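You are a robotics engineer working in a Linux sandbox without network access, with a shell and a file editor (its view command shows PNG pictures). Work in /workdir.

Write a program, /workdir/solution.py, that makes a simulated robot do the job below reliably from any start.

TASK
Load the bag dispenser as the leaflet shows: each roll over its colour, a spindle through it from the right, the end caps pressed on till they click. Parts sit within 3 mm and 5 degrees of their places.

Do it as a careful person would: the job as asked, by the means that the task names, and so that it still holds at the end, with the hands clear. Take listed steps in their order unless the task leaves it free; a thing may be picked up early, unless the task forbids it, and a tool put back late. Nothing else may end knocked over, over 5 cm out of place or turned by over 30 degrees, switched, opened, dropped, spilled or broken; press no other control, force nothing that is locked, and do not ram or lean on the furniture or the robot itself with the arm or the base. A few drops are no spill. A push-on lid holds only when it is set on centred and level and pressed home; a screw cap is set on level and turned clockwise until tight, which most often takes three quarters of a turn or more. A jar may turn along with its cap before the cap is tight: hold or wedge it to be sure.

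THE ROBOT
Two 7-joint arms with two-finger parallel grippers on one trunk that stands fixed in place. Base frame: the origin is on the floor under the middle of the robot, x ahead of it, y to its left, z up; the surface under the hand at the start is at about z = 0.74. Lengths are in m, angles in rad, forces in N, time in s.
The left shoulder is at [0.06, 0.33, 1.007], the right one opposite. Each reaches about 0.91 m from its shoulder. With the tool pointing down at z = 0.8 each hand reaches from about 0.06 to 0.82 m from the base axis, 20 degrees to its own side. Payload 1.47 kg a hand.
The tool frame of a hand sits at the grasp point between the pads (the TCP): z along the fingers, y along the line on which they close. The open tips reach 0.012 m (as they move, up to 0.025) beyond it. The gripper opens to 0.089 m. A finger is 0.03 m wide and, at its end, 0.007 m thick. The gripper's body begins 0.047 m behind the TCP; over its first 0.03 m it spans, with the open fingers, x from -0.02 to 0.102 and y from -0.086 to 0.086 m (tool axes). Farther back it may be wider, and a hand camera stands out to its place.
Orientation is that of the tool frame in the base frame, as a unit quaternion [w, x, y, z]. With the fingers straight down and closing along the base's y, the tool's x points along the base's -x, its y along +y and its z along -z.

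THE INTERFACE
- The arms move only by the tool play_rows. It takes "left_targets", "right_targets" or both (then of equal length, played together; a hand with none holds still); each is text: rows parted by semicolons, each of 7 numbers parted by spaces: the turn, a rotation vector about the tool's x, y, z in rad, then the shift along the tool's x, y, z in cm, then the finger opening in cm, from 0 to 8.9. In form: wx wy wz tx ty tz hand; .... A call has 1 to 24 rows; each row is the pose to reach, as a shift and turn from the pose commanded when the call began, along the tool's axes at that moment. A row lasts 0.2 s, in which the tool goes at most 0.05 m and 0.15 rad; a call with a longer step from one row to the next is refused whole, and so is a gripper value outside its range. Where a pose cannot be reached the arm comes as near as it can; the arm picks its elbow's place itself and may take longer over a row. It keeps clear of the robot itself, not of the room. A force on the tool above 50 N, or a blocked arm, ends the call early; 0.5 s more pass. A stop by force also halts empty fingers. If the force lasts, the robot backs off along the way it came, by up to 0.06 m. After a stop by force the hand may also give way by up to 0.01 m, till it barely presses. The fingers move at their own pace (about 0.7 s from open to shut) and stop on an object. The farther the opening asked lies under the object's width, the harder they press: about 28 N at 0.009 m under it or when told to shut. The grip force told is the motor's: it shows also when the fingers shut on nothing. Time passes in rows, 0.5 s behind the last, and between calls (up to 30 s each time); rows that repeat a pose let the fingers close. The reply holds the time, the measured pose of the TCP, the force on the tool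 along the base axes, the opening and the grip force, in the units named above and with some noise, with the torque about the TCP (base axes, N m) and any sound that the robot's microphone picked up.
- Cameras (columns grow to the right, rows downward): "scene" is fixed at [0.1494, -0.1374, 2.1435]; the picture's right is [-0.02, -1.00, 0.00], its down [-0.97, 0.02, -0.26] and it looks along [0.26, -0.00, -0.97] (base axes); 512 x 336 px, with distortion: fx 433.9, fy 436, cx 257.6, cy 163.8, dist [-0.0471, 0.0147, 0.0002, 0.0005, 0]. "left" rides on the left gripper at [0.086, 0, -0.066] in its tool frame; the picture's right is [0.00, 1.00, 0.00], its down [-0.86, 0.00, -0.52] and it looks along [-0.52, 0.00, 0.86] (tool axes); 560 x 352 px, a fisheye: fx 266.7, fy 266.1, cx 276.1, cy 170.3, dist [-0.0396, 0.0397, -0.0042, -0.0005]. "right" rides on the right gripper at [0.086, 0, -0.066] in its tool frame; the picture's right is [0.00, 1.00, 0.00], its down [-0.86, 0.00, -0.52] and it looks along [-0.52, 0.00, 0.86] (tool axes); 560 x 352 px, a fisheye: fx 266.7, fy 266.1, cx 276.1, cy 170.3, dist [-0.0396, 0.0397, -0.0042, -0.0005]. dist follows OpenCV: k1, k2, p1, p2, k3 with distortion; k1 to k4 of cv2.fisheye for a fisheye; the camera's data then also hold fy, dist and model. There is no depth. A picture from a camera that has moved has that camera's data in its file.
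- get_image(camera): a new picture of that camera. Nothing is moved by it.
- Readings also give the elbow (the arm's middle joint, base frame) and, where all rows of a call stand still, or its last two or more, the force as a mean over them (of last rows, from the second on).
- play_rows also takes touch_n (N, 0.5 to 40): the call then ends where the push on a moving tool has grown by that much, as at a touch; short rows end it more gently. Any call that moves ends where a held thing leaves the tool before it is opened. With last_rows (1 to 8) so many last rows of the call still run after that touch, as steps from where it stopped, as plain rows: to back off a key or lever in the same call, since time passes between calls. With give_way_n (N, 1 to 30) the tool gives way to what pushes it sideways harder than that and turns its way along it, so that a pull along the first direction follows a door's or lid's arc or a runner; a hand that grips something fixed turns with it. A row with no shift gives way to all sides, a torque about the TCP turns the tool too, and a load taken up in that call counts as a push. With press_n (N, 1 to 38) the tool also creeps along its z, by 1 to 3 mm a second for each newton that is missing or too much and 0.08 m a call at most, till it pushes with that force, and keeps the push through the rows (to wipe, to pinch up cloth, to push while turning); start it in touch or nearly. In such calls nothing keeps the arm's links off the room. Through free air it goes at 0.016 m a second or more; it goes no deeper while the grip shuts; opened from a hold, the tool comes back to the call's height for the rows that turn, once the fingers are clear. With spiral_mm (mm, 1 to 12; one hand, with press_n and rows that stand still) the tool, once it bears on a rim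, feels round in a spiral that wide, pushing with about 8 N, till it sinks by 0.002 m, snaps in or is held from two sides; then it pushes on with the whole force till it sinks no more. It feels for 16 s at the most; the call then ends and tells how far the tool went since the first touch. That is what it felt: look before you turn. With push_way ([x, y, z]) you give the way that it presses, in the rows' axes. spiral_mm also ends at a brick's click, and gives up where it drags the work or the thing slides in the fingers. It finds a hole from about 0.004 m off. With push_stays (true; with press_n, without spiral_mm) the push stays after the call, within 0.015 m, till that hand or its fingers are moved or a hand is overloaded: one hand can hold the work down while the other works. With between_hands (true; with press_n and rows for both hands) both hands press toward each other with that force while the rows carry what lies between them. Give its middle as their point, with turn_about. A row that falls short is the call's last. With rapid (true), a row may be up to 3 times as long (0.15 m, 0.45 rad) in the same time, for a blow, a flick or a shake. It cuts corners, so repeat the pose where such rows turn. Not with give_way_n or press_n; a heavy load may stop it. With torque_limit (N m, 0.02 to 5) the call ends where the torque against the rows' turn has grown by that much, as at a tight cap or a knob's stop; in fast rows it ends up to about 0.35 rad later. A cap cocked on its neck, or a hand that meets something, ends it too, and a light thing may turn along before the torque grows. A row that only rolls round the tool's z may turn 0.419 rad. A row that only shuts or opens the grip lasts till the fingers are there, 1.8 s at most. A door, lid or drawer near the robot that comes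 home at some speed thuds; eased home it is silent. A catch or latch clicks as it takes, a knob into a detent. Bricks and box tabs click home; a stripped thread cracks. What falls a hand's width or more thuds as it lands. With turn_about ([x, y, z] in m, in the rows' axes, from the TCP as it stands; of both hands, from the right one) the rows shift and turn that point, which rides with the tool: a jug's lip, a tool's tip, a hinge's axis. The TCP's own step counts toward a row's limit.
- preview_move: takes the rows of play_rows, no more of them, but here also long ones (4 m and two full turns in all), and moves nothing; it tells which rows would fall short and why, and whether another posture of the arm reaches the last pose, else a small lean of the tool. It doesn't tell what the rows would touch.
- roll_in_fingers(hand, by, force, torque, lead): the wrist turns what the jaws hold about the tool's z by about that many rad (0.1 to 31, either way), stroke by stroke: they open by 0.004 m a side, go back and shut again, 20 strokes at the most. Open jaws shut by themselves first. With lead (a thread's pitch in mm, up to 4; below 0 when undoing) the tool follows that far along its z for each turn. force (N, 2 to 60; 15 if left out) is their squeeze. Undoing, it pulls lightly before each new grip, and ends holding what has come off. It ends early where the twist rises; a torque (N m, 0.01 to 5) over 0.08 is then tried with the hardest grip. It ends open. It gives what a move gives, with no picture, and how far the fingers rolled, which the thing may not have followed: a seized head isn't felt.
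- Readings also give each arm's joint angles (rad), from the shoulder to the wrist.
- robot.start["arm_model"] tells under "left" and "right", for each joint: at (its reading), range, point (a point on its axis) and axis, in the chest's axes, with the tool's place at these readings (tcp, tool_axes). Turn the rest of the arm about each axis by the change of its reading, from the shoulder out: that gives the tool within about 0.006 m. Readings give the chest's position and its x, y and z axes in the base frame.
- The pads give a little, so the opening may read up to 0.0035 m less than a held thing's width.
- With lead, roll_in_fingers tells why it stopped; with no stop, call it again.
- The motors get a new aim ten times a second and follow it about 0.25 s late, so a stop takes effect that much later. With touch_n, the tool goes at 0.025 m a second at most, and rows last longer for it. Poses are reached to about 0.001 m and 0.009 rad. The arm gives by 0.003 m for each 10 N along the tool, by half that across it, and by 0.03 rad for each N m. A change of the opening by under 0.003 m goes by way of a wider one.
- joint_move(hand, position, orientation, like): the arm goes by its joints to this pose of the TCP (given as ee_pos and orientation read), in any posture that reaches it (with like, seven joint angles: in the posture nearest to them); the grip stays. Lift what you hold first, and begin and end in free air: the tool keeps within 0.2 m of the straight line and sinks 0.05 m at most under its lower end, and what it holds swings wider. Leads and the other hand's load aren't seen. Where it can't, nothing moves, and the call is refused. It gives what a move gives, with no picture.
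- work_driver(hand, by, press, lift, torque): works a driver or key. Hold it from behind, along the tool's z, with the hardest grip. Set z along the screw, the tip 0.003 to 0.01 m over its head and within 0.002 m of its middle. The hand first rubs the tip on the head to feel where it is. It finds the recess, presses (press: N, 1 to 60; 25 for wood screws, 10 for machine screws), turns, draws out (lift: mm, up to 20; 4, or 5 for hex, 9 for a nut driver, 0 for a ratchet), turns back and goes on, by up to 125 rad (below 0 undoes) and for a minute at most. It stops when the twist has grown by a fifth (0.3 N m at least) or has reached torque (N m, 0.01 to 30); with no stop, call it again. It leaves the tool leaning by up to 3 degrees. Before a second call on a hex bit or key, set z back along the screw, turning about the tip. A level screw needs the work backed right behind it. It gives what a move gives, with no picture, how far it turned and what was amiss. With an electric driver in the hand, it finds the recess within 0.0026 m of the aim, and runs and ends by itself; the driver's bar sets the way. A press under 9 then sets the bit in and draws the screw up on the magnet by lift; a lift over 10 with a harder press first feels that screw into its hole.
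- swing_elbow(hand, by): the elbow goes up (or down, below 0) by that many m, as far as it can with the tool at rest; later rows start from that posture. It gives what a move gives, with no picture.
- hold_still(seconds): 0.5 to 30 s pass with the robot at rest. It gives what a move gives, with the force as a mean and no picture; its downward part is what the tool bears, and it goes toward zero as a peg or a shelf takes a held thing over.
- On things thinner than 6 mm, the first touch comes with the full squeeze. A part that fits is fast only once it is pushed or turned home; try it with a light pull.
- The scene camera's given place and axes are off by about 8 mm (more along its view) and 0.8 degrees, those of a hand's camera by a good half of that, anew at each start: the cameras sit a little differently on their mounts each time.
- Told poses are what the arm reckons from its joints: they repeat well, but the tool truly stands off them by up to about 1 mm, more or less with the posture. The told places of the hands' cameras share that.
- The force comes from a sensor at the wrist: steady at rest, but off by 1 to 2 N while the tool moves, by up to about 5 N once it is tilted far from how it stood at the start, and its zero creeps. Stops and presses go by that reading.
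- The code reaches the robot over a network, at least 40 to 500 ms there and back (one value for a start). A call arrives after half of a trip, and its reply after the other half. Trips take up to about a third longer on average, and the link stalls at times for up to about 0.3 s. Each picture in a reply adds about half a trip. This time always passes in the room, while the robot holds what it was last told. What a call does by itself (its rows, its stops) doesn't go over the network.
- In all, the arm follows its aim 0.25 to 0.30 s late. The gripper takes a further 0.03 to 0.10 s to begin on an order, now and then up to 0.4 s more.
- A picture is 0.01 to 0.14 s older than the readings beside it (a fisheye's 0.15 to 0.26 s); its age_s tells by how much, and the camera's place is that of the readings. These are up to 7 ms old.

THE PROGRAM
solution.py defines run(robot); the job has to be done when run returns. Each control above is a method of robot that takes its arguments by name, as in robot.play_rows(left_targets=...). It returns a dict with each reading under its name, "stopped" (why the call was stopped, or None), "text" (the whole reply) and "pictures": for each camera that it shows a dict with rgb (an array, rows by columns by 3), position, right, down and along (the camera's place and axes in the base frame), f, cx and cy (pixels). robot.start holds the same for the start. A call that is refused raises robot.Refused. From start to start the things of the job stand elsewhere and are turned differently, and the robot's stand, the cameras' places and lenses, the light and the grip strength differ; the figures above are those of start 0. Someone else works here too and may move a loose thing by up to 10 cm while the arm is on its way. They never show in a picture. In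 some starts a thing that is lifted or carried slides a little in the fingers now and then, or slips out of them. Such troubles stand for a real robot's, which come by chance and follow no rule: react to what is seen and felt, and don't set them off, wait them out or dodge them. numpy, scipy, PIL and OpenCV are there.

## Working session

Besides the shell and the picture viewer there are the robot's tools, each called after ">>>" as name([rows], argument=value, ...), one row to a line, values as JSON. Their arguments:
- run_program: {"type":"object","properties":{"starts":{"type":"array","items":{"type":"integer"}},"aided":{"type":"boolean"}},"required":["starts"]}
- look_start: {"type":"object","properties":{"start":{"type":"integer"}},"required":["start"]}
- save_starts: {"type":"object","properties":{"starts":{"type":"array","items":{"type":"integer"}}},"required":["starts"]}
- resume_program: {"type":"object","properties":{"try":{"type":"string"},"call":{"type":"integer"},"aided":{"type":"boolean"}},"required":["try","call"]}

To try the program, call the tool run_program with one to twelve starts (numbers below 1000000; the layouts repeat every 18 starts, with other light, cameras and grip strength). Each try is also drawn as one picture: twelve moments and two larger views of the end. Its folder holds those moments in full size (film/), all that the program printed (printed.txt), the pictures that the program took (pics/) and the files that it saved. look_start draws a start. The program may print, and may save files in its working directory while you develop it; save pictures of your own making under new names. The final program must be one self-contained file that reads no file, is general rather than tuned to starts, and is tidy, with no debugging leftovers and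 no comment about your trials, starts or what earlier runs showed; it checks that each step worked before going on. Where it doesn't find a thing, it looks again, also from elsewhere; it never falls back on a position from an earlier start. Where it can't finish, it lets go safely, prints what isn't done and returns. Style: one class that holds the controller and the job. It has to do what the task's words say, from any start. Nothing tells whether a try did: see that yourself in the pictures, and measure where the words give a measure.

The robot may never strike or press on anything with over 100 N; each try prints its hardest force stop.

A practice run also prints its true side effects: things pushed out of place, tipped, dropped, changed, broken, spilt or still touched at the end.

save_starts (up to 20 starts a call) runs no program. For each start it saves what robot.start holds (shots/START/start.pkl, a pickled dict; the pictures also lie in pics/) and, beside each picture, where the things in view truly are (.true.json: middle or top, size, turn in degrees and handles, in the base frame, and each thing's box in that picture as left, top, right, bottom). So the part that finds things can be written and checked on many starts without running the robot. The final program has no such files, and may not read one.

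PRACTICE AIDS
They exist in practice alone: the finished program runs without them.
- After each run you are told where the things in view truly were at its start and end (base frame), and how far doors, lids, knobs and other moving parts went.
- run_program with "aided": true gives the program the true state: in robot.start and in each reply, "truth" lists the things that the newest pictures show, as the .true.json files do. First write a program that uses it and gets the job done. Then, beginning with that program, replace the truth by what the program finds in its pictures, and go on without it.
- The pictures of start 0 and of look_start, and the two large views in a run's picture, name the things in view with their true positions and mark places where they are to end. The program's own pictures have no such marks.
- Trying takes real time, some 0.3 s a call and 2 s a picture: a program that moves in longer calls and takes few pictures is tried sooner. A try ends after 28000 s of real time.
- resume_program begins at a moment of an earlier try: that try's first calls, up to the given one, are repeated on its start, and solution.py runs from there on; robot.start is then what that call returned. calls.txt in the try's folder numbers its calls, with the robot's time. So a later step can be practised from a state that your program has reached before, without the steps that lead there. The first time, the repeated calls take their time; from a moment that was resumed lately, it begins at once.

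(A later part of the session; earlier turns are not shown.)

```bash
cd /workdir; ls; wc -l parts/*; cat parts/1_geometry.py
```

```text
build.sh
dev
parts
pics
runs
shots
solution.py
start0
v
  215 parts/1_geometry.py
  343 parts/2_vision.py
   58 parts/3_plans.py
  678 parts/4_job.py
 1294 total
"""Loads the bag dispenser: each roll over its colour, a spindle through it from the right, a cap on from the left.

Lengths are in mm, angles in degrees unless said otherwise, and poses are 4 x 4 matrices in the base frame.
The dispenser's frame stands on the table under its middle, with x towards the back and y to the left.
A part's frame has x along its axis, towards a spindle's tip or a cap's bore, and a spindle's origin is in its knob.
"""
import functools
import itertools
from types import SimpleNamespace

import cv2
import numpy as np
from numpy.linalg import inv, norm
from scipy import ndimage
from scipy.optimize import minimize
from scipy.spatial.transform import Rotation

TABLE_Z = 740
SLOTS = (-78, 0, 78)
LABEL_Z, AXIS_Z, HOLE_Z, WALL_TOP = 4.3, 57, 58.2, 80
WALL_INSIDE, WALL_OUTSIDE, HOLE_RADIUS = 74.5, 78.5, 5.1
KNOB_Y = 89
BAND = 16
SPINDLE_TIP, SHAFT_RADIUS = 179, 4
CAMERA_IN_TOOL = np.array([86., 0, -66])
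UP = np.array([0., 0, 1])

# profile: (place along the axis, half the width); lean, shifts and depths: the grasps, the best first.
KINDS = {
    'roll': SimpleNamespace(profile=((-70, 22.5), (-69, 23.3), (69, 23.3), (70, 22.5)), sides=32, width=47, opening=64,
                            hand='left', lean=0, shifts=(0, -15, 15, -30, 30), depths=(16, 11, 6)),
    'spindle': SimpleNamespace(profile=((-10, 12), (-9, 13), (9, 13), (10, 12)), sides=8, width=26, opening=42,
                               hand='right', lean=20, shifts=(10, 8, 4, 0), depths=(8, 5, 3)),
    'cap': SimpleNamespace(profile=((-10, 11), (-8, 13), (9.4, 13), (10, 12.4)), sides=8, width=26, opening=40,
                           hand='left', lean=10, shifts=(10, 7, 13, 0, -7, -12), depths=(7, 4, 2)),
}
ROLL_COLOURS = ('green', 'black', 'blue')
# Weights of red, green and blue under which a thing's outline is a step down, whatever lies behind it.
CONTRAST = {'orange': (1, -1.25, 0), 'green': (-0.6, 1, -0.6), 'blue': (-1.3, 0, 1), 'black': (0, -0.6, 0),
            'label': (-0.6, 0, 0)}


# ---------------------------------------------------------------- poses and solids

def shift(x=0, y=0, z=0):
    pose = np.eye(4)
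    pose[:3, 3] = x, y, z
    return pose


def twist(step):
    """The pose for a shift and a rotation vector (rad)."""
    pose = shift(*step[:3])
    pose[:3, :3] = cv2.Rodrigues(np.array(step[3:6], float))[0]
    return pose


def turn(axis, angle):
    return twist(np.r_[0, 0, 0, np.eye(3)['xyz'.index(axis)] * np.radians(angle)])


def rotation_vector(pose):
    return Rotation.from_matrix(pose[:3, :3]).as_rotvec()


def apply(pose, points):
    return np.asarray(points, float) @ pose[:3, :3].T + pose[:3, 3]


def unit(vectors):
    return vectors / (norm(vectors, axis=-1, keepdims=True) + 1e-12)


def frame(origin, axis, up=UP):
    """The pose with x along the axis and z as near to up as can be."""
    pose = shift(*origin)
    side = unit(np.cross(up, axis))
    pose[:3, :3] = np.column_stack([unit(axis), side, np.cross(unit(axis), side)])
    return pose


def tool_turn(heading, lean):
    """Fingers down, the camera looking towards the heading, and the fingers swung that way by the lean."""
    return turn('z', heading) @ turn('y', 180 - lean)


def difference(a, b):
    """How far apart two poses are: the distance and the angle."""
    return norm(a[:3, 3] - b[:3, 3]), np.degrees(norm(rotation_vector(inv(a) @ b)))


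def mix(a, b, share):
    """The pose that share of the way from a to b."""
    step = inv(a) @ b
    return a @ twist(np.r_[step[:3, 3], rotation_vector(step)] * share)


def glide(start, goal, spin=0, step=40):
    """Poses along a straight line. The tool turns by spin about the vertical, and the rest by the shortest way."""
    rest = rotation_vector(inv(start) @ turn('z', -spin) @ goal)
    way = goal[:3, 3] - start[:3, 3]
    count = int(max(norm(way) / step, (abs(np.radians(spin)) + norm(rest)) / 0.14)) + 1
    poses = []
    for share in np.arange(1, count + 1) / count:
        poses.append(turn('z', spin * share) @ start @ twist(np.r_[0, 0, 0, rest * share]))
        poses[-1][:3, 3] = start[:3, 3] + way * share
    return poses


def box(pose, x, y, z, rounded=False):
    """A solid between these bounds in the pose's frame; a rounded one is a cylinder along x."""
    bounds = np.sort([x, y, z]).astype(float)
    middle = pose @ shift(*bounds.mean(1))
    return SimpleNamespace(pose=middle, inverse=inv(middle), half=np.ptp(bounds, axis=1) / 2, rounded=rounded)


def clearance(points, solids):
    """The least distance from the points to the solids, up to 30; below zero if they meet."""
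    least = 30.0
    middle = points.mean(0)
    extent = norm(points - middle, axis=1).max()
    for solid in solids:
        if norm(np.maximum(abs(apply(solid.inverse, middle)) - solid.half, 0)) - extent > least:
            continue
        local = apply(solid.inverse, points)
        beyond = abs(local) - solid.half
        if solid.rounded:
            beyond = np.c_[beyond[:, 0], np.hypot(local[:, 1], local[:, 2]) - solid.half[1]]
        least = min(least, (norm(np.maximum(beyond, 0), axis=1) + np.minimum(beyond.max(1), 0)).min())
        if least < 0:
            break
    return least


def hidden(eye, points, solids):
    """Which of the points lie behind one of the solids, seen from the eye."""
    blocked = np.zeros(len(points), bool)
    for solid in solids:
        start = apply(solid.inverse, eye)
        way = apply(solid.inverse, points) - start + 1e-9
        first, second = (-solid.half - start) / way, (solid.half - start) / way
        enter, leave = np.minimum(first, second).max(1), np.maximum(first, second).min(1)
        blocked |= (enter < leave) & (enter > 0) & (enter < 0.99)
    return blocked


def skin(solid, spacing):
    """Points on a solid's surface."""
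    steps = [np.linspace(-1, 1, int(2 * half / spacing) + 2) for half in solid.half]
    grid = np.stack(np.meshgrid(*steps), -1).reshape(-1, 3)
    grid = grid[abs(grid).max(1) == 1]
    if solid.rounded:
        grid[:, 1:] = unit(grid[:, 1:]) * abs(grid[:, 1:]).max(1, keepdims=True)
    return apply(solid.pose, grid * solid.half)


def fingertip(width):
    """How far the fingers reach beyond the TCP at this opening."""
    return np.sqrt(50 ** 2 - (width / 2 - 11) ** 2) - 25


def finger_solids(tool, width):
    tip, inside = fingertip(width), width / 2
    knuckle = np.array([0, inside + 8, tip - 42])
    elbow = np.array([0, np.interp(width, (0, 24, 55, 89), (48, 60, 72, 84)),
                      np.interp(width, (0, 24, 55, 89), (-42, -47, -57, -72))])
    solids = []
    for side in (tool, tool @ turn('z', 180)):
        solids += [box(side, (-15.5, 15.5), (inside, inside + 7), (tip - 42, tip)),
                   box(side, (-12, 12), (inside + 7, inside + 13.5), (tip - 50, tip - 11)),
                   box(side @ frame(knuckle, elbow - knuckle), (0, norm(elbow - knuckle) + 5), (-9, 9), (-18, 8))]
    return solids


@functools.lru_cache(None)
def hand_points(width):
    """Points on the fingers, the gripper's body, its camera and the wrist, in the tool's frame."""
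    tool = np.eye(4)
    body = [box(tool, (-24, 24), (-55, 55), (-85, -48)), box(tool, (-39, 39), (-55, 55), (-170, -85)),
            box(tool, (-58, -33), (-18, 18), (-125, -84)), box(tool, (75, 112), (-14, 14), (-104, -69)),
            box(turn('y', 90), (170, 290), (-50, 50), (-50, 50), rounded=True)]
    return np.vstack([skin(solid, 8) for solid in finger_solids(tool, width)] + [skin(solid, 18) for solid in body])


def dispenser_solids(dispenser):
    solids = [box(dispenser, (-118, 118), (-WALL_INSIDE, WALL_INSIDE), (0, 4.5))]
    for side in (dispenser, dispenser @ turn('z', 180)):
        solids += [box(side, (-118, 118), (WALL_INSIDE, WALL_OUTSIDE), (0, WALL_TOP)),
                   box(side, (-10, 10), (WALL_OUTSIDE, 99), (0, 4)),
                   box(side, (-109, 109), (47, 57), (0, 33.5))]
        solids += [box(side, posts, (47, 57), (0, 58))
                   for posts in ((-109, -102.5), (-53.5, -24.5), (24.5, 53.5), (102.5, 109))]
    return solids


def make_part(kind, colour, pose):
    return SimpleNamespace(kind=kind, colour=colour, pose=pose, quality=0, misfit=np.inf)


def part_solids(part, margin=0):
    end, radius = np.max(KINDS[part.kind].profile, 0) + margin
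    radius /= np.cos(np.pi / KINDS[part.kind].sides)
    solids = [box(part.pose, (-end, end), (-radius, radius), (-radius, radius), rounded=True)]
    if part.kind == 'spindle':
        shaft = (-SHAFT_RADIUS - margin, SHAFT_RADIUS + margin)
        solids.append(box(part.pose, (end, SPINDLE_TIP), shaft, shaft, rounded=True))
    return solids


def seat_pose(dispenser, kind, slot):
    """Where a part belongs."""
    y, yaw = {'roll': (0, -90), 'spindle': (-KNOB_Y, 90), 'cap': (KNOB_Y, -90)}[kind]
    return dispenser @ shift(slot, y, AXIS_Z) @ turn('z', yaw)
```

```bash
cd /workdir; cat parts/2_vision.py
```

```text
# ---------------------------------------------------------------- pictures

def make_view(picture, mount, tool, width):
    """A picture in which the table reads as 1, with the camera's pose corrected by its measured mount."""
    rgb = cv2.GaussianBlur(picture['rgb'].astype(np.float32), (0, 0), 0.7) + 1
    sample = rgb[::4, ::4].reshape(-1, 3)
    sample = sample[sample[:, 1] > 0.5 * np.percentile(sample[:, 1], 75)]
    white = np.median(sample / sample[:, 1:2], 0) * np.median(sample[:, 1])
    told = shift(*np.array(picture['position']) * 1000)
    told[:3, :3] = Rotation.from_matrix(np.column_stack([picture[k] for k in ('right', 'down', 'along')])).as_matrix()
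    return SimpleNamespace(rgb=rgb / white, pose=told @ mount, fingers=finger_solids(tool, width + 1), layers={},
                           focal=np.array([picture['f'], picture['fy']]), dist=np.array(picture['dist']),
                           centre=np.array([picture['cx'], picture['cy']]))


def lens(view, local):
    """Pixels of points given in the fisheye's own frame."""
    radius = np.hypot(local[..., 0], local[..., 1]) + 1e-9
    angle = np.minimum(np.arctan2(radius, local[..., 2]), 1.5)
    bent = angle * np.polyval([*view.dist[::-1], 1], angle ** 2)
    return local[..., :2] * (bent / radius)[..., None] * view.focal + view.centre


def project(view, points):
    return lens(view, apply(inv(view.pose), points))


def rays(view, pixels):
    flat = cv2.fisheye.undistortPoints(((pixels - view.centre) / view.focal)[None], np.eye(3), view.dist)[0]
    return unit(np.c_[flat, np.ones(len(flat))]) @ view.pose[:3, :3].T


def sample(image, pixels):
    """The image's values at these pixels, 0 outside it."""
    return ndimage.map_coordinates(image, [pixels[..., 1], pixels[..., 0]], order=1)


def in_picture(view, pixels):
    """Inside the lens's circle and clear of the gripper's body at the lower edge."""
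    rows, columns = view.rgb.shape[:2]
    inside = np.all((pixels > 3) & (pixels < (columns - 4, rows - 14)), -1)
    return inside & (norm((pixels - view.centre) / view.focal, axis=-1) < 1.02)


def visible(view, points, solids):
    return in_picture(view, project(view, points)) & ~hidden(view.pose[:3, 3], points, view.fingers + solids)


def colour_mask(view, colour):
    if colour not in view.layers:
        red, green, blue = cv2.split(cv2.GaussianBlur(view.rgb, (0, 0), 0.8))
        view.layers[colour] = {
            'orange': (green < 0.7 * red) & (green > 0.28 * red) & (blue < 0.46 * red) & (red > 0.16),
            'green': (green > 1.3 * red) & (green > 1.15 * blue) & (green > 0.2),
            'blue': (blue > 1.5 * red) & (blue > 1.25 * green) & (blue > 0.25),
            'black': (view.rgb.max(2) < 0.56) & (abs(red - blue) < 0.1) & (abs(red - green) < 0.08),
            'label': red < 0.72}[colour].astype(np.float32)
    return view.layers[colour]


def template(kind, x, y):
    """Where a thing's colour shows from above, and where it doesn't."""
    if kind == 'dispenser':
        inside = (abs((x + 39) % 78 - 39) < 20) & (abs(x) < 100) & (abs(y) < 38)
        return inside, (abs(x) < 114) & (abs(y) < 46) & ~inside
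    if kind == 'roll':
        inside = (abs(x) > BAND + 3) & (abs(x) < 68) & (abs(y) < 21)
        return inside, (abs(x) < 88) & (abs(y) < 40) & ((abs(x) < BAND - 4) | (abs(x) > 76) | (abs(y) > 28))
    return np.hypot(x, y) < 11, abs(np.hypot(x, y) - 23) < 4


def likely_poses(views, kind, colour, centre, radius, heights, least):
    """Lays the views on level planes around the centre; gives the poses where the thing's template fits, best first."""
    cell, extent, yaws = {'dispenser': (3, 126, range(-45, 46, 3)), 'roll': (4, 100, range(0, 180, 10))}.get(
        kind, (2, 28, [0]))
    steps = np.arange(-extent, extent + 1, cell)
    patch = np.stack(np.meshgrid(steps, steps, [0], indexing='ij'), -1)[:, :, 0]
    kernels = []
    for yaw in yaws:
        inside, outside = template(kind, *np.moveaxis(apply(turn('z', -yaw), patch)[..., :2], -1, 0))
        kernels.append(inside / inside.sum() - outside / outside.sum())
    steps = np.arange(-radius - extent, radius + extent + 1, cell)
    grid = np.stack(np.meshgrid(steps + centre[0], steps + centre[1], [TABLE_Z], indexing='ij'), -1)[:, :, 0]
    best, found = np.full(grid.shape[:2], -1.0), np.zeros((*grid.shape[:2], 2))
    for height in heights:
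        pixels = [project(view, grid + UP * height) for view in views]
        plan = np.mean([sample(colour_mask(v, colour), p) * in_picture(v, p) for v, p in zip(views, pixels)], 0)
        for yaw, kernel in zip(yaws, kernels):
            score = cv2.filter2D(plan, -1, kernel, borderType=cv2.BORDER_CONSTANT)
            found[score > best] = height, yaw
            best = np.maximum(best, score)
    best[norm(grid[..., :2] - centre[:2], axis=-1) > radius] = -1
    poses = []
    while best.max() > least and len(poses) < 10:
        peak = np.unravel_index(best.argmax(), best.shape)
        poses.append(shift(*grid[peak] + UP * found[peak][0]) @ turn('z', found[peak][1]))
        best[norm(grid - grid[peak], axis=-1) < min(0.75 * extent, 50)] = -1
    return poses


def ring(x, radius, count):
    angles = (np.arange(count) + 0.5) * 2 * np.pi / count
    return np.c_[np.full(count, x), radius * np.cos(angles), radius * np.sin(angles)]


def edges_of(thing, eye):
    """Points on the edges of a thing's colour, the edges' directions, and the way out of the colour."""
    if thing.kind == 'dispenser':
        rim = [((side * 20, along * 38, 0), (0, 1, 0), (side, 0, 0))
               for side in (-1, 1) for along in np.linspace(-0.85, 0.85, 10)]
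        rim += [((along * 20, side * 38, 0), (1, 0, 0), (0, side, 0))
                for side in (-1, 1) for along in np.linspace(-0.75, 0.75, 6)]
        points, directions, outward = np.tile(np.swapaxes(rim, 0, 1), (1, len(SLOTS), 1))
        return points + np.repeat([(slot, 0, LABEL_Z) for slot in SLOTS], len(rim), 0), directions, outward
    kind = KINDS[thing.kind]
    corners = np.vstack([ring(x, half / np.cos(np.pi / kind.sides), kind.sides) for x, half in kind.profile])
    sight = (corners - eye) @ frame(eye, -eye, (0.31, 0.52, 0.79))[:3, :3]
    flat = sight[:, 1:] / sight[:, :1]
    hull = cv2.convexHull(flat.astype(np.float32), returnPoints=False)[:, 0]
    hull = np.r_[hull, hull[0]]
    run = np.r_[0, np.cumsum(norm(np.diff(flat[hull], axis=0), axis=1))]
    where = np.interp((np.arange(80) + 0.5) / 80 * run[-1], run, np.arange(len(hull)))
    directions = np.diff(corners[hull], axis=0)[where.astype(int)]
    points = corners[hull][where.astype(int)] + directions * (where % 1)[:, None]
    if thing.kind != 'roll':
        return points, unit(directions), unit(points)
    # The band's edges, and the rim of a black roll's end, which shines when it is seen at a flat angle.
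    end, radius = kind.profile[-1]
    rims = [(x, kind.width / 2, -np.sign(x)) for x in (-BAND, BAND)]
    if thing.colour == 'black' and 0.05 < (abs(eye[0]) - end) / norm(eye[1:]) < 0.4:
        rims.append((np.sign(eye[0]) * end, radius, np.sign(eye[0])))
    rim = np.vstack([ring(x, half, 40) for x, half, _ in rims])
    outward = np.repeat([(side, 0, 0) for *_, side in rims], 40, 0)
    facing = (unit(eye - rim) * unit(rim * (0, 1, 1))).sum(1) > 0.35
    coloured = abs(points[:, 0]) > BAND + 3
    return (np.vstack([points[coloured], rim[facing]]),
            unit(np.vstack([directions[coloured], np.cross(rim[facing], (1, 0, 0))])),
            unit(np.vstack([points[coloured], outward[facing]])))


def measure_edges(thing, view, solids, reach):
    """How many pixels off each visible edge point the picture has its edge (nan if it has none), and how
    that changes with the poses of the thing and of the camera."""
    relative = inv(view.pose) @ thing.pose
    points, directions, outward = edges_of(thing, inv(relative)[:3, 3])
    seen = visible(view, apply(thing.pose, points), solids)
    points, local = points[seen], apply(relative, points[seen])
    pixels = lens(view, local)
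    slopes = np.stack([lens(view, local + step) - pixels for step in np.eye(3) * 0.01], -1) / 0.01
    along = unit(np.einsum('nij,nj->ni', slopes, directions[seen] @ relative[:3, :3].T))
    across = along[:, ::-1] * (1, -1)
    across *= np.sign(np.einsum('ni,nij,nj->n', across, slopes, outward[seen] @ relative[:3, :3].T))[:, None]
    scale = view.focal[0] / norm(relative[:3, 3])
    reach = max(2.5, reach * scale)
    offsets = np.arange(-reach - 2, reach + 2, 0.25)
    lines = pixels[:, None] + across[:, None] * offsets[:, None]
    if ('contrast', thing.colour) not in view.layers:
        view.layers['contrast', thing.colour] = view.rgb @ CONTRAST[thing.colour]
    profiles = np.mean([sample(view.layers['contrast', thing.colour], lines + along[:, None] * k)
                        for k in (-1, 0, 1)], 0)
    drop = -4 * ndimage.gaussian_filter1d(profiles, 3, axis=1, order=1, mode='nearest')
    peaks = (drop == ndimage.maximum_filter1d(drop, 7, axis=1)) & (drop > 0.025) & (abs(offsets) < reach)
    strength = peaks * in_picture(view, lines) * drop * (1 - 0.5 * (offsets / reach) ** 2)
    gaps = np.where(strength.max(1) > 0, offsets[strength.argmax(1)], np.nan)
    pull = np.einsum('ni,nij->nj', across, slopes)
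    own = pull @ relative[:3, :3]
    change = np.c_[own, np.cross(points, own), -pull, -np.cross(local, pull), np.ones(len(pull))]
    return SimpleNamespace(gaps=gaps, change=change, soft=np.full(len(gaps), max(0.6, reach / 5)), share=seen.mean(),
                           close=abs(gaps) < 1 + 0.4 * scale)


def fit_edges(thing, views, solids, spread, reaches, mount_spread=np.zeros(6)):
    """Moves the thing (and the camera on its mount) till its edges lie on those in the views.

    The spreads say how far off the shifts and turns may be, the reaches how far to look for edges in each round.
    Sets the thing's quality, the share of its edges that the views confirm, and returns the mount's correction.
    """
    to_rad = np.r_[1, 1, 1, np.radians((1, 1, 1))]
    spread = np.r_[spread * to_rad, mount_spread * to_rad, 0.5]
    total, correction = np.zeros(13), np.eye(4)
    for reach in reaches:
        edges = [measure_edges(thing, view, solids, reach) for view in views]
        gaps, change, soft = (np.concatenate([getattr(e, k) for e in edges]) for k in ('gaps', 'change', 'soft'))
        found = np.isfinite(gaps)
        gaps, change, soft = gaps[found] - total[12] * spread[12], change[found] * spread, soft[found]
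        step = np.zeros(13)
        for softer in (4, 2, 1, 1, 1):
            weights = 1 / (soft ** 2 + ((gaps - change @ step) / softer) ** 2) / 3
            step = np.linalg.solve(change.T * weights @ change + np.eye(13), change.T * weights @ gaps - total)
        total += step
        thing.pose = thing.pose @ twist((step * spread)[:6])
        correction = correction @ twist((step * spread)[6:12])
        for view in views:
            view.pose = view.pose @ twist((step * spread)[6:12])
    enough = max(e.share for e in edges) > 0.3
    thing.quality = np.concatenate([e.close for e in edges]).mean() if enough else 0
    thing.misfit = np.fmin(abs(np.concatenate([e.gaps for e in edges]) - total[12] * spread[12]), 2).mean() if enough else 2
    return correction


def fit_part(part, views, solids, spread, reaches):
    """Fits a part's outline; its quality also counts how much of the inside has its colour."""
    fit_edges(part, views, solids, spread, reaches)
    places = (-58, -46, -34, 34, 46, 58) if part.kind == 'roll' else (-5, 0, 5)
    points = np.vstack([ring(x, KINDS[part.kind].width / 2, 16) for x in places])
    shown = []
    for view in views:
        eye = apply(inv(part.pose), view.pose[:3, 3])
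        facing = apply(part.pose, points[(unit(eye - points) * unit(points * (0, 1, 1))).sum(1) > 0.25])
        shown += list(sample(colour_mask(view, part.colour), project(view, facing[visible(view, facing, solids)])))
    part.quality *= min(1, np.mean(shown) / 0.65) if shown else 1
    return part


def fit_near(part, guesses, views, solids, spread):
    """The best fit from these guesses, which are given in the part's frame; of two alike, the nearer one."""
    fits = [fit_part(make_part(part.kind, part.colour, part.pose @ guess), views, solids, spread, (2, 1.5, 1, 1, 1))
            for guess in guesses]
    return min(fits, key=lambda fit: fit.misfit + 0.012 * sum(difference(fit.pose, part.pose)))


def fit_octagon(position, views, solids):
    """The cap or knob near this position, whether it lies or stands."""
    guesses = [turn('z', yaw) for yaw in range(0, 180, 30)] + [turn('z', yaw) @ turn('y', 90) for yaw in (0, 22)]
    fits = [fit_part(make_part('spindle', 'orange', shift(*position) @ guess), views, solids, (8, 8, 8, 10, 8, 15),
                     (7, 5, 3, 2, 1.5, 1, 1)) for guess in guesses]
    return min(fits, key=lambda part: part.misfit)


def find_shaft(knob, views, solids):
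    """The direction in which a steel shaft most clearly leaves the knob, and how clearly."""
    stations = np.linspace(20, SPINDLE_TIP - 12, 24)

    def clearness(directions):
        points = knob.pose[:3, 3] + directions[:, None] * stations[:, None]
        total, count = 0, 0
        for view in views:
            across = unit(np.cross(directions[:, None], points - view.pose[:3, 3]))
            lines = project(view, points[:, :, None] + across[:, :, None] * np.arange(-6, 6.1, 1.5)[:, None])
            seen = visible(view, points.reshape(-1, 3), solids).reshape(points.shape[:2])
            red, blue = (np.log(sample(view.rgb[..., k], lines) + 0.1) for k in (0, 2))
            steps = np.minimum(abs(np.diff(red, axis=2)), 0.25)
            stripe = np.minimum(steps[..., :4].mean(2), steps[..., 4:].mean(2))
            grey = abs(red - blue)[..., 3:6].mean(2) < 0.15
            total, count = total + (stripe * grey * seen).sum(1), count + seen.sum(1)
        possible = (points[:, -1, 2] > TABLE_Z - 2) & ~hidden(knob.pose[:3, 3], points[:, -1], solids)
        return total / np.maximum(count, 8 * len(views)) * possible * (1 - directions[:, 2] ** 2)

    def cone(axis, yaws, pitches):
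        return np.array([(1, y, z) for y in np.tan(np.radians(yaws)) for z in np.tan(np.radians(pitches))]
                        ) @ frame((0, 0, 0), axis)[:3, :3].T

    level = unit(knob.pose[:3, 0] * (1, 1, 0))
    directions = unit(np.vstack([cone(way, np.arange(-14, 15), np.arange(-22, 23, 2)) for way in (level, -level)]))
    best = directions[clearness(directions).argmax()]
    directions = unit(cone(best, np.arange(-1.5, 1.6, 0.25), np.arange(-3, 3.1, 0.5)))
    scores = clearness(directions)
    return directions[scores.argmax()], scores.max()


def bore_side(cap, views, solids):
    """1 if the bore opens along the cap's x, -1 if against it, 0 if no view shows an end well."""
    disc = np.vstack([ring(0, radius, 12) for radius in (1, 2.5, 4, 5.5, 7)])
    votes = 0
    for view, side in itertools.product(views, (1, -1)):
        face = apply(cap.pose, disc + (10 * side, 0, 0))
        sight = view.pose[:3, 3] - face.mean(0)
        squareness = side * unit(sight) @ cap.pose[:3, 0]
        if squareness > 0.5 and norm(sight) < 260 and visible(view, face, solids).all():
            red = sample(view.rgb[..., 0], project(view, face))
            votes += side * squareness * (1 if red.min() < 0.7 * red.max() else -1)
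    return np.sign(votes)


def tip_and_hole(view, spindle, hole):
    """How far a held spindle's tip and the dark hole behind it are off the places where they were thought to be.

    The hole's frame lies on the wall with x pointing in. Gives None if the hole is out of sight.
    """
    steps = np.arange(-12, 12.1, 0.5)
    plane = np.stack(np.meshgrid([0], steps, steps, indexing='ij'), -1)[0]
    seen = visible(view, apply(hole, plane.reshape(-1, 3)), [])
    if seen.mean() < 0.7:
        return None
    patch = sample(view.rgb.mean(2), project(view, apply(hole, plane))).ravel()[seen]
    eye = apply(inv(hole), view.pose[:3, 3])
    shaft = apply(inv(hole) @ spindle, [(SPINDLE_TIP - back, 0, 0) for back in range(2, 110, 6)])
    growth = eye[0] / (eye[0] - shaft[:, 0])
    shadows = (eye + (shaft - eye) * growth[:, None])[:, 1:]

    def misfit(guess):
        edge = (norm(plane[:, :, None, 1:] - shadows - guess[:2], axis=-1) - (SHAFT_RADIUS + 0.3) * growth).min(2)
        steel = np.clip(0.5 - 2 * edge, 0, 1)
        dark = np.clip(0.5 - 2 * (norm(plane[..., 1:] - guess[2:], axis=-1) - HOLE_RADIUS), 0, 1) * (1 - steel)
        layers = np.column_stack([cv2.GaussianBlur(layer, (0, 0), 3).ravel()[seen]
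                                  for layer in (1 - 0.85 * dark, steel, plane[..., 2].copy())])
        weights = np.linalg.lstsq(layers, patch, rcond=None)[0]
        return np.mean((layers @ weights - patch) ** 2) / patch.mean() ** 2 + 1e-4 * (guess[2:] ** 2).sum()

    start = min((np.array([y, z, 0., 0]) for y in range(-6, 7, 2) for z in range(-8, 11, 2)), key=misfit)
    best = minimize(misfit, start, method='Nelder-Mead',
                    options={'initial_simplex': start + np.eye(5, 4), 'xatol': 0.1, 'maxfev': 200}).x
    return hole[:3, 1:3] @ np.clip(best[:2], -10, 10), hole[:3, 1:3] @ np.clip(best[2:], -3.5, 3.5)


def looks_bare(view, points):
    """Which of these points show the empty table."""
    if 'bare' not in view.layers:
        red, green, blue = cv2.split(cv2.GaussianBlur(view.rgb, (0, 0), 1.5))
        even = ndimage.morphological_gradient(green, 5) < 0.12
        grey = (abs(red - green) < 0.08) & (abs(blue - green) < 0.08) & (abs(green - 1) < 0.35)
        view.layers['bare'] = (even & grey).astype(np.float32)
    return sample(view.layers['bare'], project(view, points)) > 0.5


def find_leaflet(views, dispenser):
    """Matches the print between two views, and gives a solid behind the plane in which it lies."""
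    sift = cv2.SIFT_create(contrastThreshold=0.02)
    greys = [np.clip(view.rgb[..., 1] * 150, 0, 255).astype(np.uint8) for view in views]
    (keys_a, marks_a), (keys_b, marks_b) = (sift.detectAndCompute(grey, None) for grey in greys)
    pairs = [m for m, other in cv2.BFMatcher().knnMatch(marks_a, marks_b, k=2) if m.distance < 0.8 * other.distance]
    if len(pairs) < 20:
        return None
    a = rays(views[0], np.array([keys_a[m.queryIdx].pt for m in pairs]))
    b = rays(views[1], np.array([keys_b[m.trainIdx].pt for m in pairs]))
    base, normal = views[1].pose[:3, 3] - views[0].pose[:3, 3], np.cross(a, b)
    points = views[0].pose[:3, 3] + a * ((np.cross(base, b) * normal).sum(1) / ((normal ** 2).sum(1) + 1e-12))[:, None]
    x, y, z = apply(inv(dispenser), points).T
    points = points[(abs(unit(normal) @ base) < 3) & (x > 120) & (x < 450) & (abs(y) < 380) & (z > 10) & (z < 400)]
    if len(points) < 20:
        return None
    trios = points[np.random.default_rng(0).integers(len(points), size=(300, 3))]
    normals = unit(np.cross(trios[:, 1] - trios[:, 0], trios[:, 2] - trios[:, 0]))
    near = (abs(normals @ points.T - (normals * trios[:, 0]).sum(1)[:, None]) < 4) & (norm(normals, axis=1) > 0.5)[:, None]
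    points = points[near[near.sum(1).argmax()]]
    if len(points) < 15:
        return None
    normal = np.linalg.svd(points - points.mean(0))[2][2]
    face = frame(points.mean(0), normal * np.sign(normal @ dispenser[:3, 0]))
    _, y, z = apply(inv(face), points).T
    return box(face, (-6, 300), (y.min() - 35, y.max() + 35), (-400, z.max() + 40))
```

```bash
cd /workdir; cat parts/3_plans.py; cat dev/wrap.py; cat build.sh
```

```text
# ---------------------------------------------------------------- reach and grasps

def posture(hand, tool):
    """How far the arm stretches for this pose of the tool, and about where its last joint then stands."""
    along = tool[:3, 2]
    out = tool[:3, 3] - 247 * along - hand.shoulder
    radial = unit(out - along * (out @ along))
    return norm(out - 76 * radial), hand.side * np.degrees(np.arctan2(radial @ tool[:3, 1], radial @ tool[:3, 0]))


def strain(hand, tool):
    """A cost that grows towards the limits of the arm and is infinite beyond them."""
    stretch, roll = posture(hand, tool)
    if not 200 < stretch < 638 or abs(roll) > 152 or tool[1, 3] * hand.side < -290:
        return np.inf
    return (max(0, stretch - 605) / 15) ** 2 + (max(0, abs(roll) - 125) / 15) ** 2


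def tightness(gap):
    return np.inf if gap < 0.8 else max(0, 4 - gap) ** 2 / 3


def looking_pose(hand, target, heading, lean, distance, off_axis, swing):
    """The tool's pose at which its camera has the target so far away, and so far off the fingers' direction.
    The whole is swung about the target towards the shoulder, to spare the arm."""
    back = unit(np.cross(target - hand.shoulder, UP)) * np.radians(swing)
    tool = twist(np.r_[0, 0, 0, back]) @ tool_turn(heading, lean)
    sight = apply(turn('y', -off_axis), distance * UP)
    return shift(*target - apply(tool, CAMERA_IN_TOOL + sight)) @ tool


def grasps(part):
    """The ways to take a part, the cheapest first. Each has the tool's pose, and the grip: the part's pose in
    the tool, taken with its y along the closing line unless it is held by its ends."""
    kind = KINDS[part.kind]
    if part.kind == 'roll':
        spins = [(0, frame(part.pose[:3, 3], part.pose[:3, 0]) @ turn('x', spin)) for spin in range(-40, 41, 10)]
    else:
        spins = [(abs(askew) / 8, part.pose @ turn('x', spin + askew))
                 for spin in range(0, 360, 45) for askew in (0, -8, 8, -16, 16)]
    found = []
    for by_ends, flipped, lean in itertools.product((0, 1) if part.kind == 'cap' else (0,), (0, 1), range(-80, 81, 10)):
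        width = 20 if by_ends else kind.width
        way = tool_turn(90 * by_ends, lean) @ turn('z', 180 * flipped)
        cost = abs(lean - kind.lean) / 15 + 3 * by_ends
        if part.kind == 'spindle' and (flipped or lean < kind.lean):
            cost += 6
        grips = [(cost + 0.5 * i + 0.7 * j, shift(along if flipped else -along, 0, fingertip(width) - depth) @ way.T)
                 for i, along in enumerate(kind.shifts) for j, depth in enumerate(kind.depths)]
        grips = [(cost, grip, inv(grip)) for cost, grip in grips]
        for askew, pose in spins:
            upward = (pose @ way)[2]
            if upward[2] < -0.57 and pose[2, 2] > -0.3:
                found += [SimpleNamespace(cost=cost + askew + 4 * abs(upward[1]), tool=pose @ back, grip=grip,
                                          width=width, by_ends=by_ends) for cost, grip, back in grips]
    return sorted(found, key=lambda grasp: grasp.cost)




# ================= development only
import pickle, time, traceback
np.set_printoptions(precision=1, suppress=True, linewidth=200)
_trace = open('trace.txt', 'w'); _print = print
def print(*a, **k):
    k.pop('file', None); _print(*a, **k, file=_trace, flush=True)
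    if not str(a[0]).startswith('  ['): _print(*a, **k)
class Logger:
    def __init__(s, robot):
        s.r = robot; s.start = robot.start; s.Refused = robot.Refused; s.log = [('start', {}, robot.start)]; s.truth = {}
    def __getattr__(s, name):
        def call(**k):
            try:
                r = getattr(s.r, name)(**k)
            except s.Refused as e:
                s.log.append((name, k, str(e))); raise
            s.log.append((name, k, dict(r)))
            if name == 'swing_elbow': print('  [%d] swing' % len(s.log), k['hand'], np.degrees(r[k['hand'] + '_joint angles']))
            if name == 'get_image': s.truth = r.get('truth') or []
            return r
        return call
def traced(cls, robot, names):
    def wrap(n, f):
        def g(self, *a, **k):
            show = [getattr(x, 'name', getattr(x, 'kind', x if isinstance(x, (str, int)) else '')) for x in a]
            t = time.process_time(); n0 = len(robot.log)
            try:
                r = f(self, *a, **k)
            except Exception as e:
                print(f'  [{n0}-{len(robot.log)}] {n} {show} !! {e}'); raise
            out = ''
            if isinstance(r, (bool, float, np.floating, np.bool_)): out = r if isinstance(r, (bool, np.bool_)) else round(r, 2)
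            elif isinstance(r, np.ndarray): out = r
            elif hasattr(r, 'quality'): out = f'{r.pose[:3,3]} axis {r.pose[:3,0]*100} q {r.quality:.2f}' + against(r, robot.truth)
            elif n == 'best_grasp' and r[0]: out = f'cost {r[1]:.1f} grip {r[0].grip[:3,3]} axis {r[0].grip[:3,0]*100} z {r[0].tool[:3,2]*100} y {r[0].tool[:3,1]*100}'
            elif n == 'calibrate': h = a[0]; out = f'{h.dispenser[:3,3]} {np.degrees(rotation_vector(h.dispenser))[2]:.2f} mount {h.mount[:3,3]} {np.degrees(rotation_vector(h.mount))}'
            elif n in ('measure_held', 'aim_spindle'): h = a[0]; out = f'grip {h.grasp.grip[:3,3]} axis {h.grasp.grip[:3,0]*179}' + against(make_part(h.held.kind, h.held.colour, self.tool(h) @ h.grasp.grip), robot.truth)
            print(f'  [{n0}-{len(robot.log)}] {n} {[s for s in show if s != ""]} {out} ({time.process_time()-t:.1f}s)')
            return r
        return g
    for n in names: setattr(cls, n, wrap(n, getattr(cls, n)))
def against(part, truth):
    name = {'roll': f'{part.colour} bag roll', 'cap': 'end cap', 'spindle': 'spindle'}[part.kind]
    c = part.pose[:3, 3] + part.pose[:3, 0] * 84.5 * (part.kind == 'spindle')
    T = [t for t in truth if t['name'] == name and 'centre' in t]
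    if not T: return ''
    t = min(T, key=lambda t: norm(np.array(t['centre']) * 1000 - c)); a = part.pose[:3, 0]
    yaw = np.degrees(np.arctan2(a[1], a[0])) - t.get('yaw', 0)
    yaw = (yaw % 360 - 180) if part.kind == 'cap' else (yaw % 180 - 90)
    return f' | err {c - np.array(t["centre"]) * 1000} yaw {yaw:.1f} tilt {t.get("tilt")}'
TRACED = ['calibrate', 'inspect', 'best_grasp', 'take', 'measure_held', 'aim_spindle', 'advance', 'seat_error', 'load', 'set_down', 'centre_roll', 'back_spindle']
def job(robot): DispenserLoader(robot).run()
def run(robot):
    robot = Logger(robot)
    traced(DispenserLoader, robot, TRACED)
    try:
        job(robot)
    except Exception:
        print(traceback.format_exc())
    finally:
        pickle.dump(robot.log, open('log.pkl', 'wb'))
        print('calls', len(robot.log), 'pictures', sum(l[0] == 'get_image' for l in robot.log), 'cpu', round(time.process_time()))
#!/bin/bash
# build.sh [dev [extra.py]]
cd /workdir
cat parts/1_geometry.py parts/2_vision.py parts/3_plans.py parts/4_job.py > dev/src.py
cp dev/src.py solution.py
if [ "$1" = dev ]; then cat dev/wrap.py $2 >> solution.py; fi
python -m pyflakes dev/src.py 2>/dev/null; python -c "import ast;ast.parse(open('solution.py').read())"
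```

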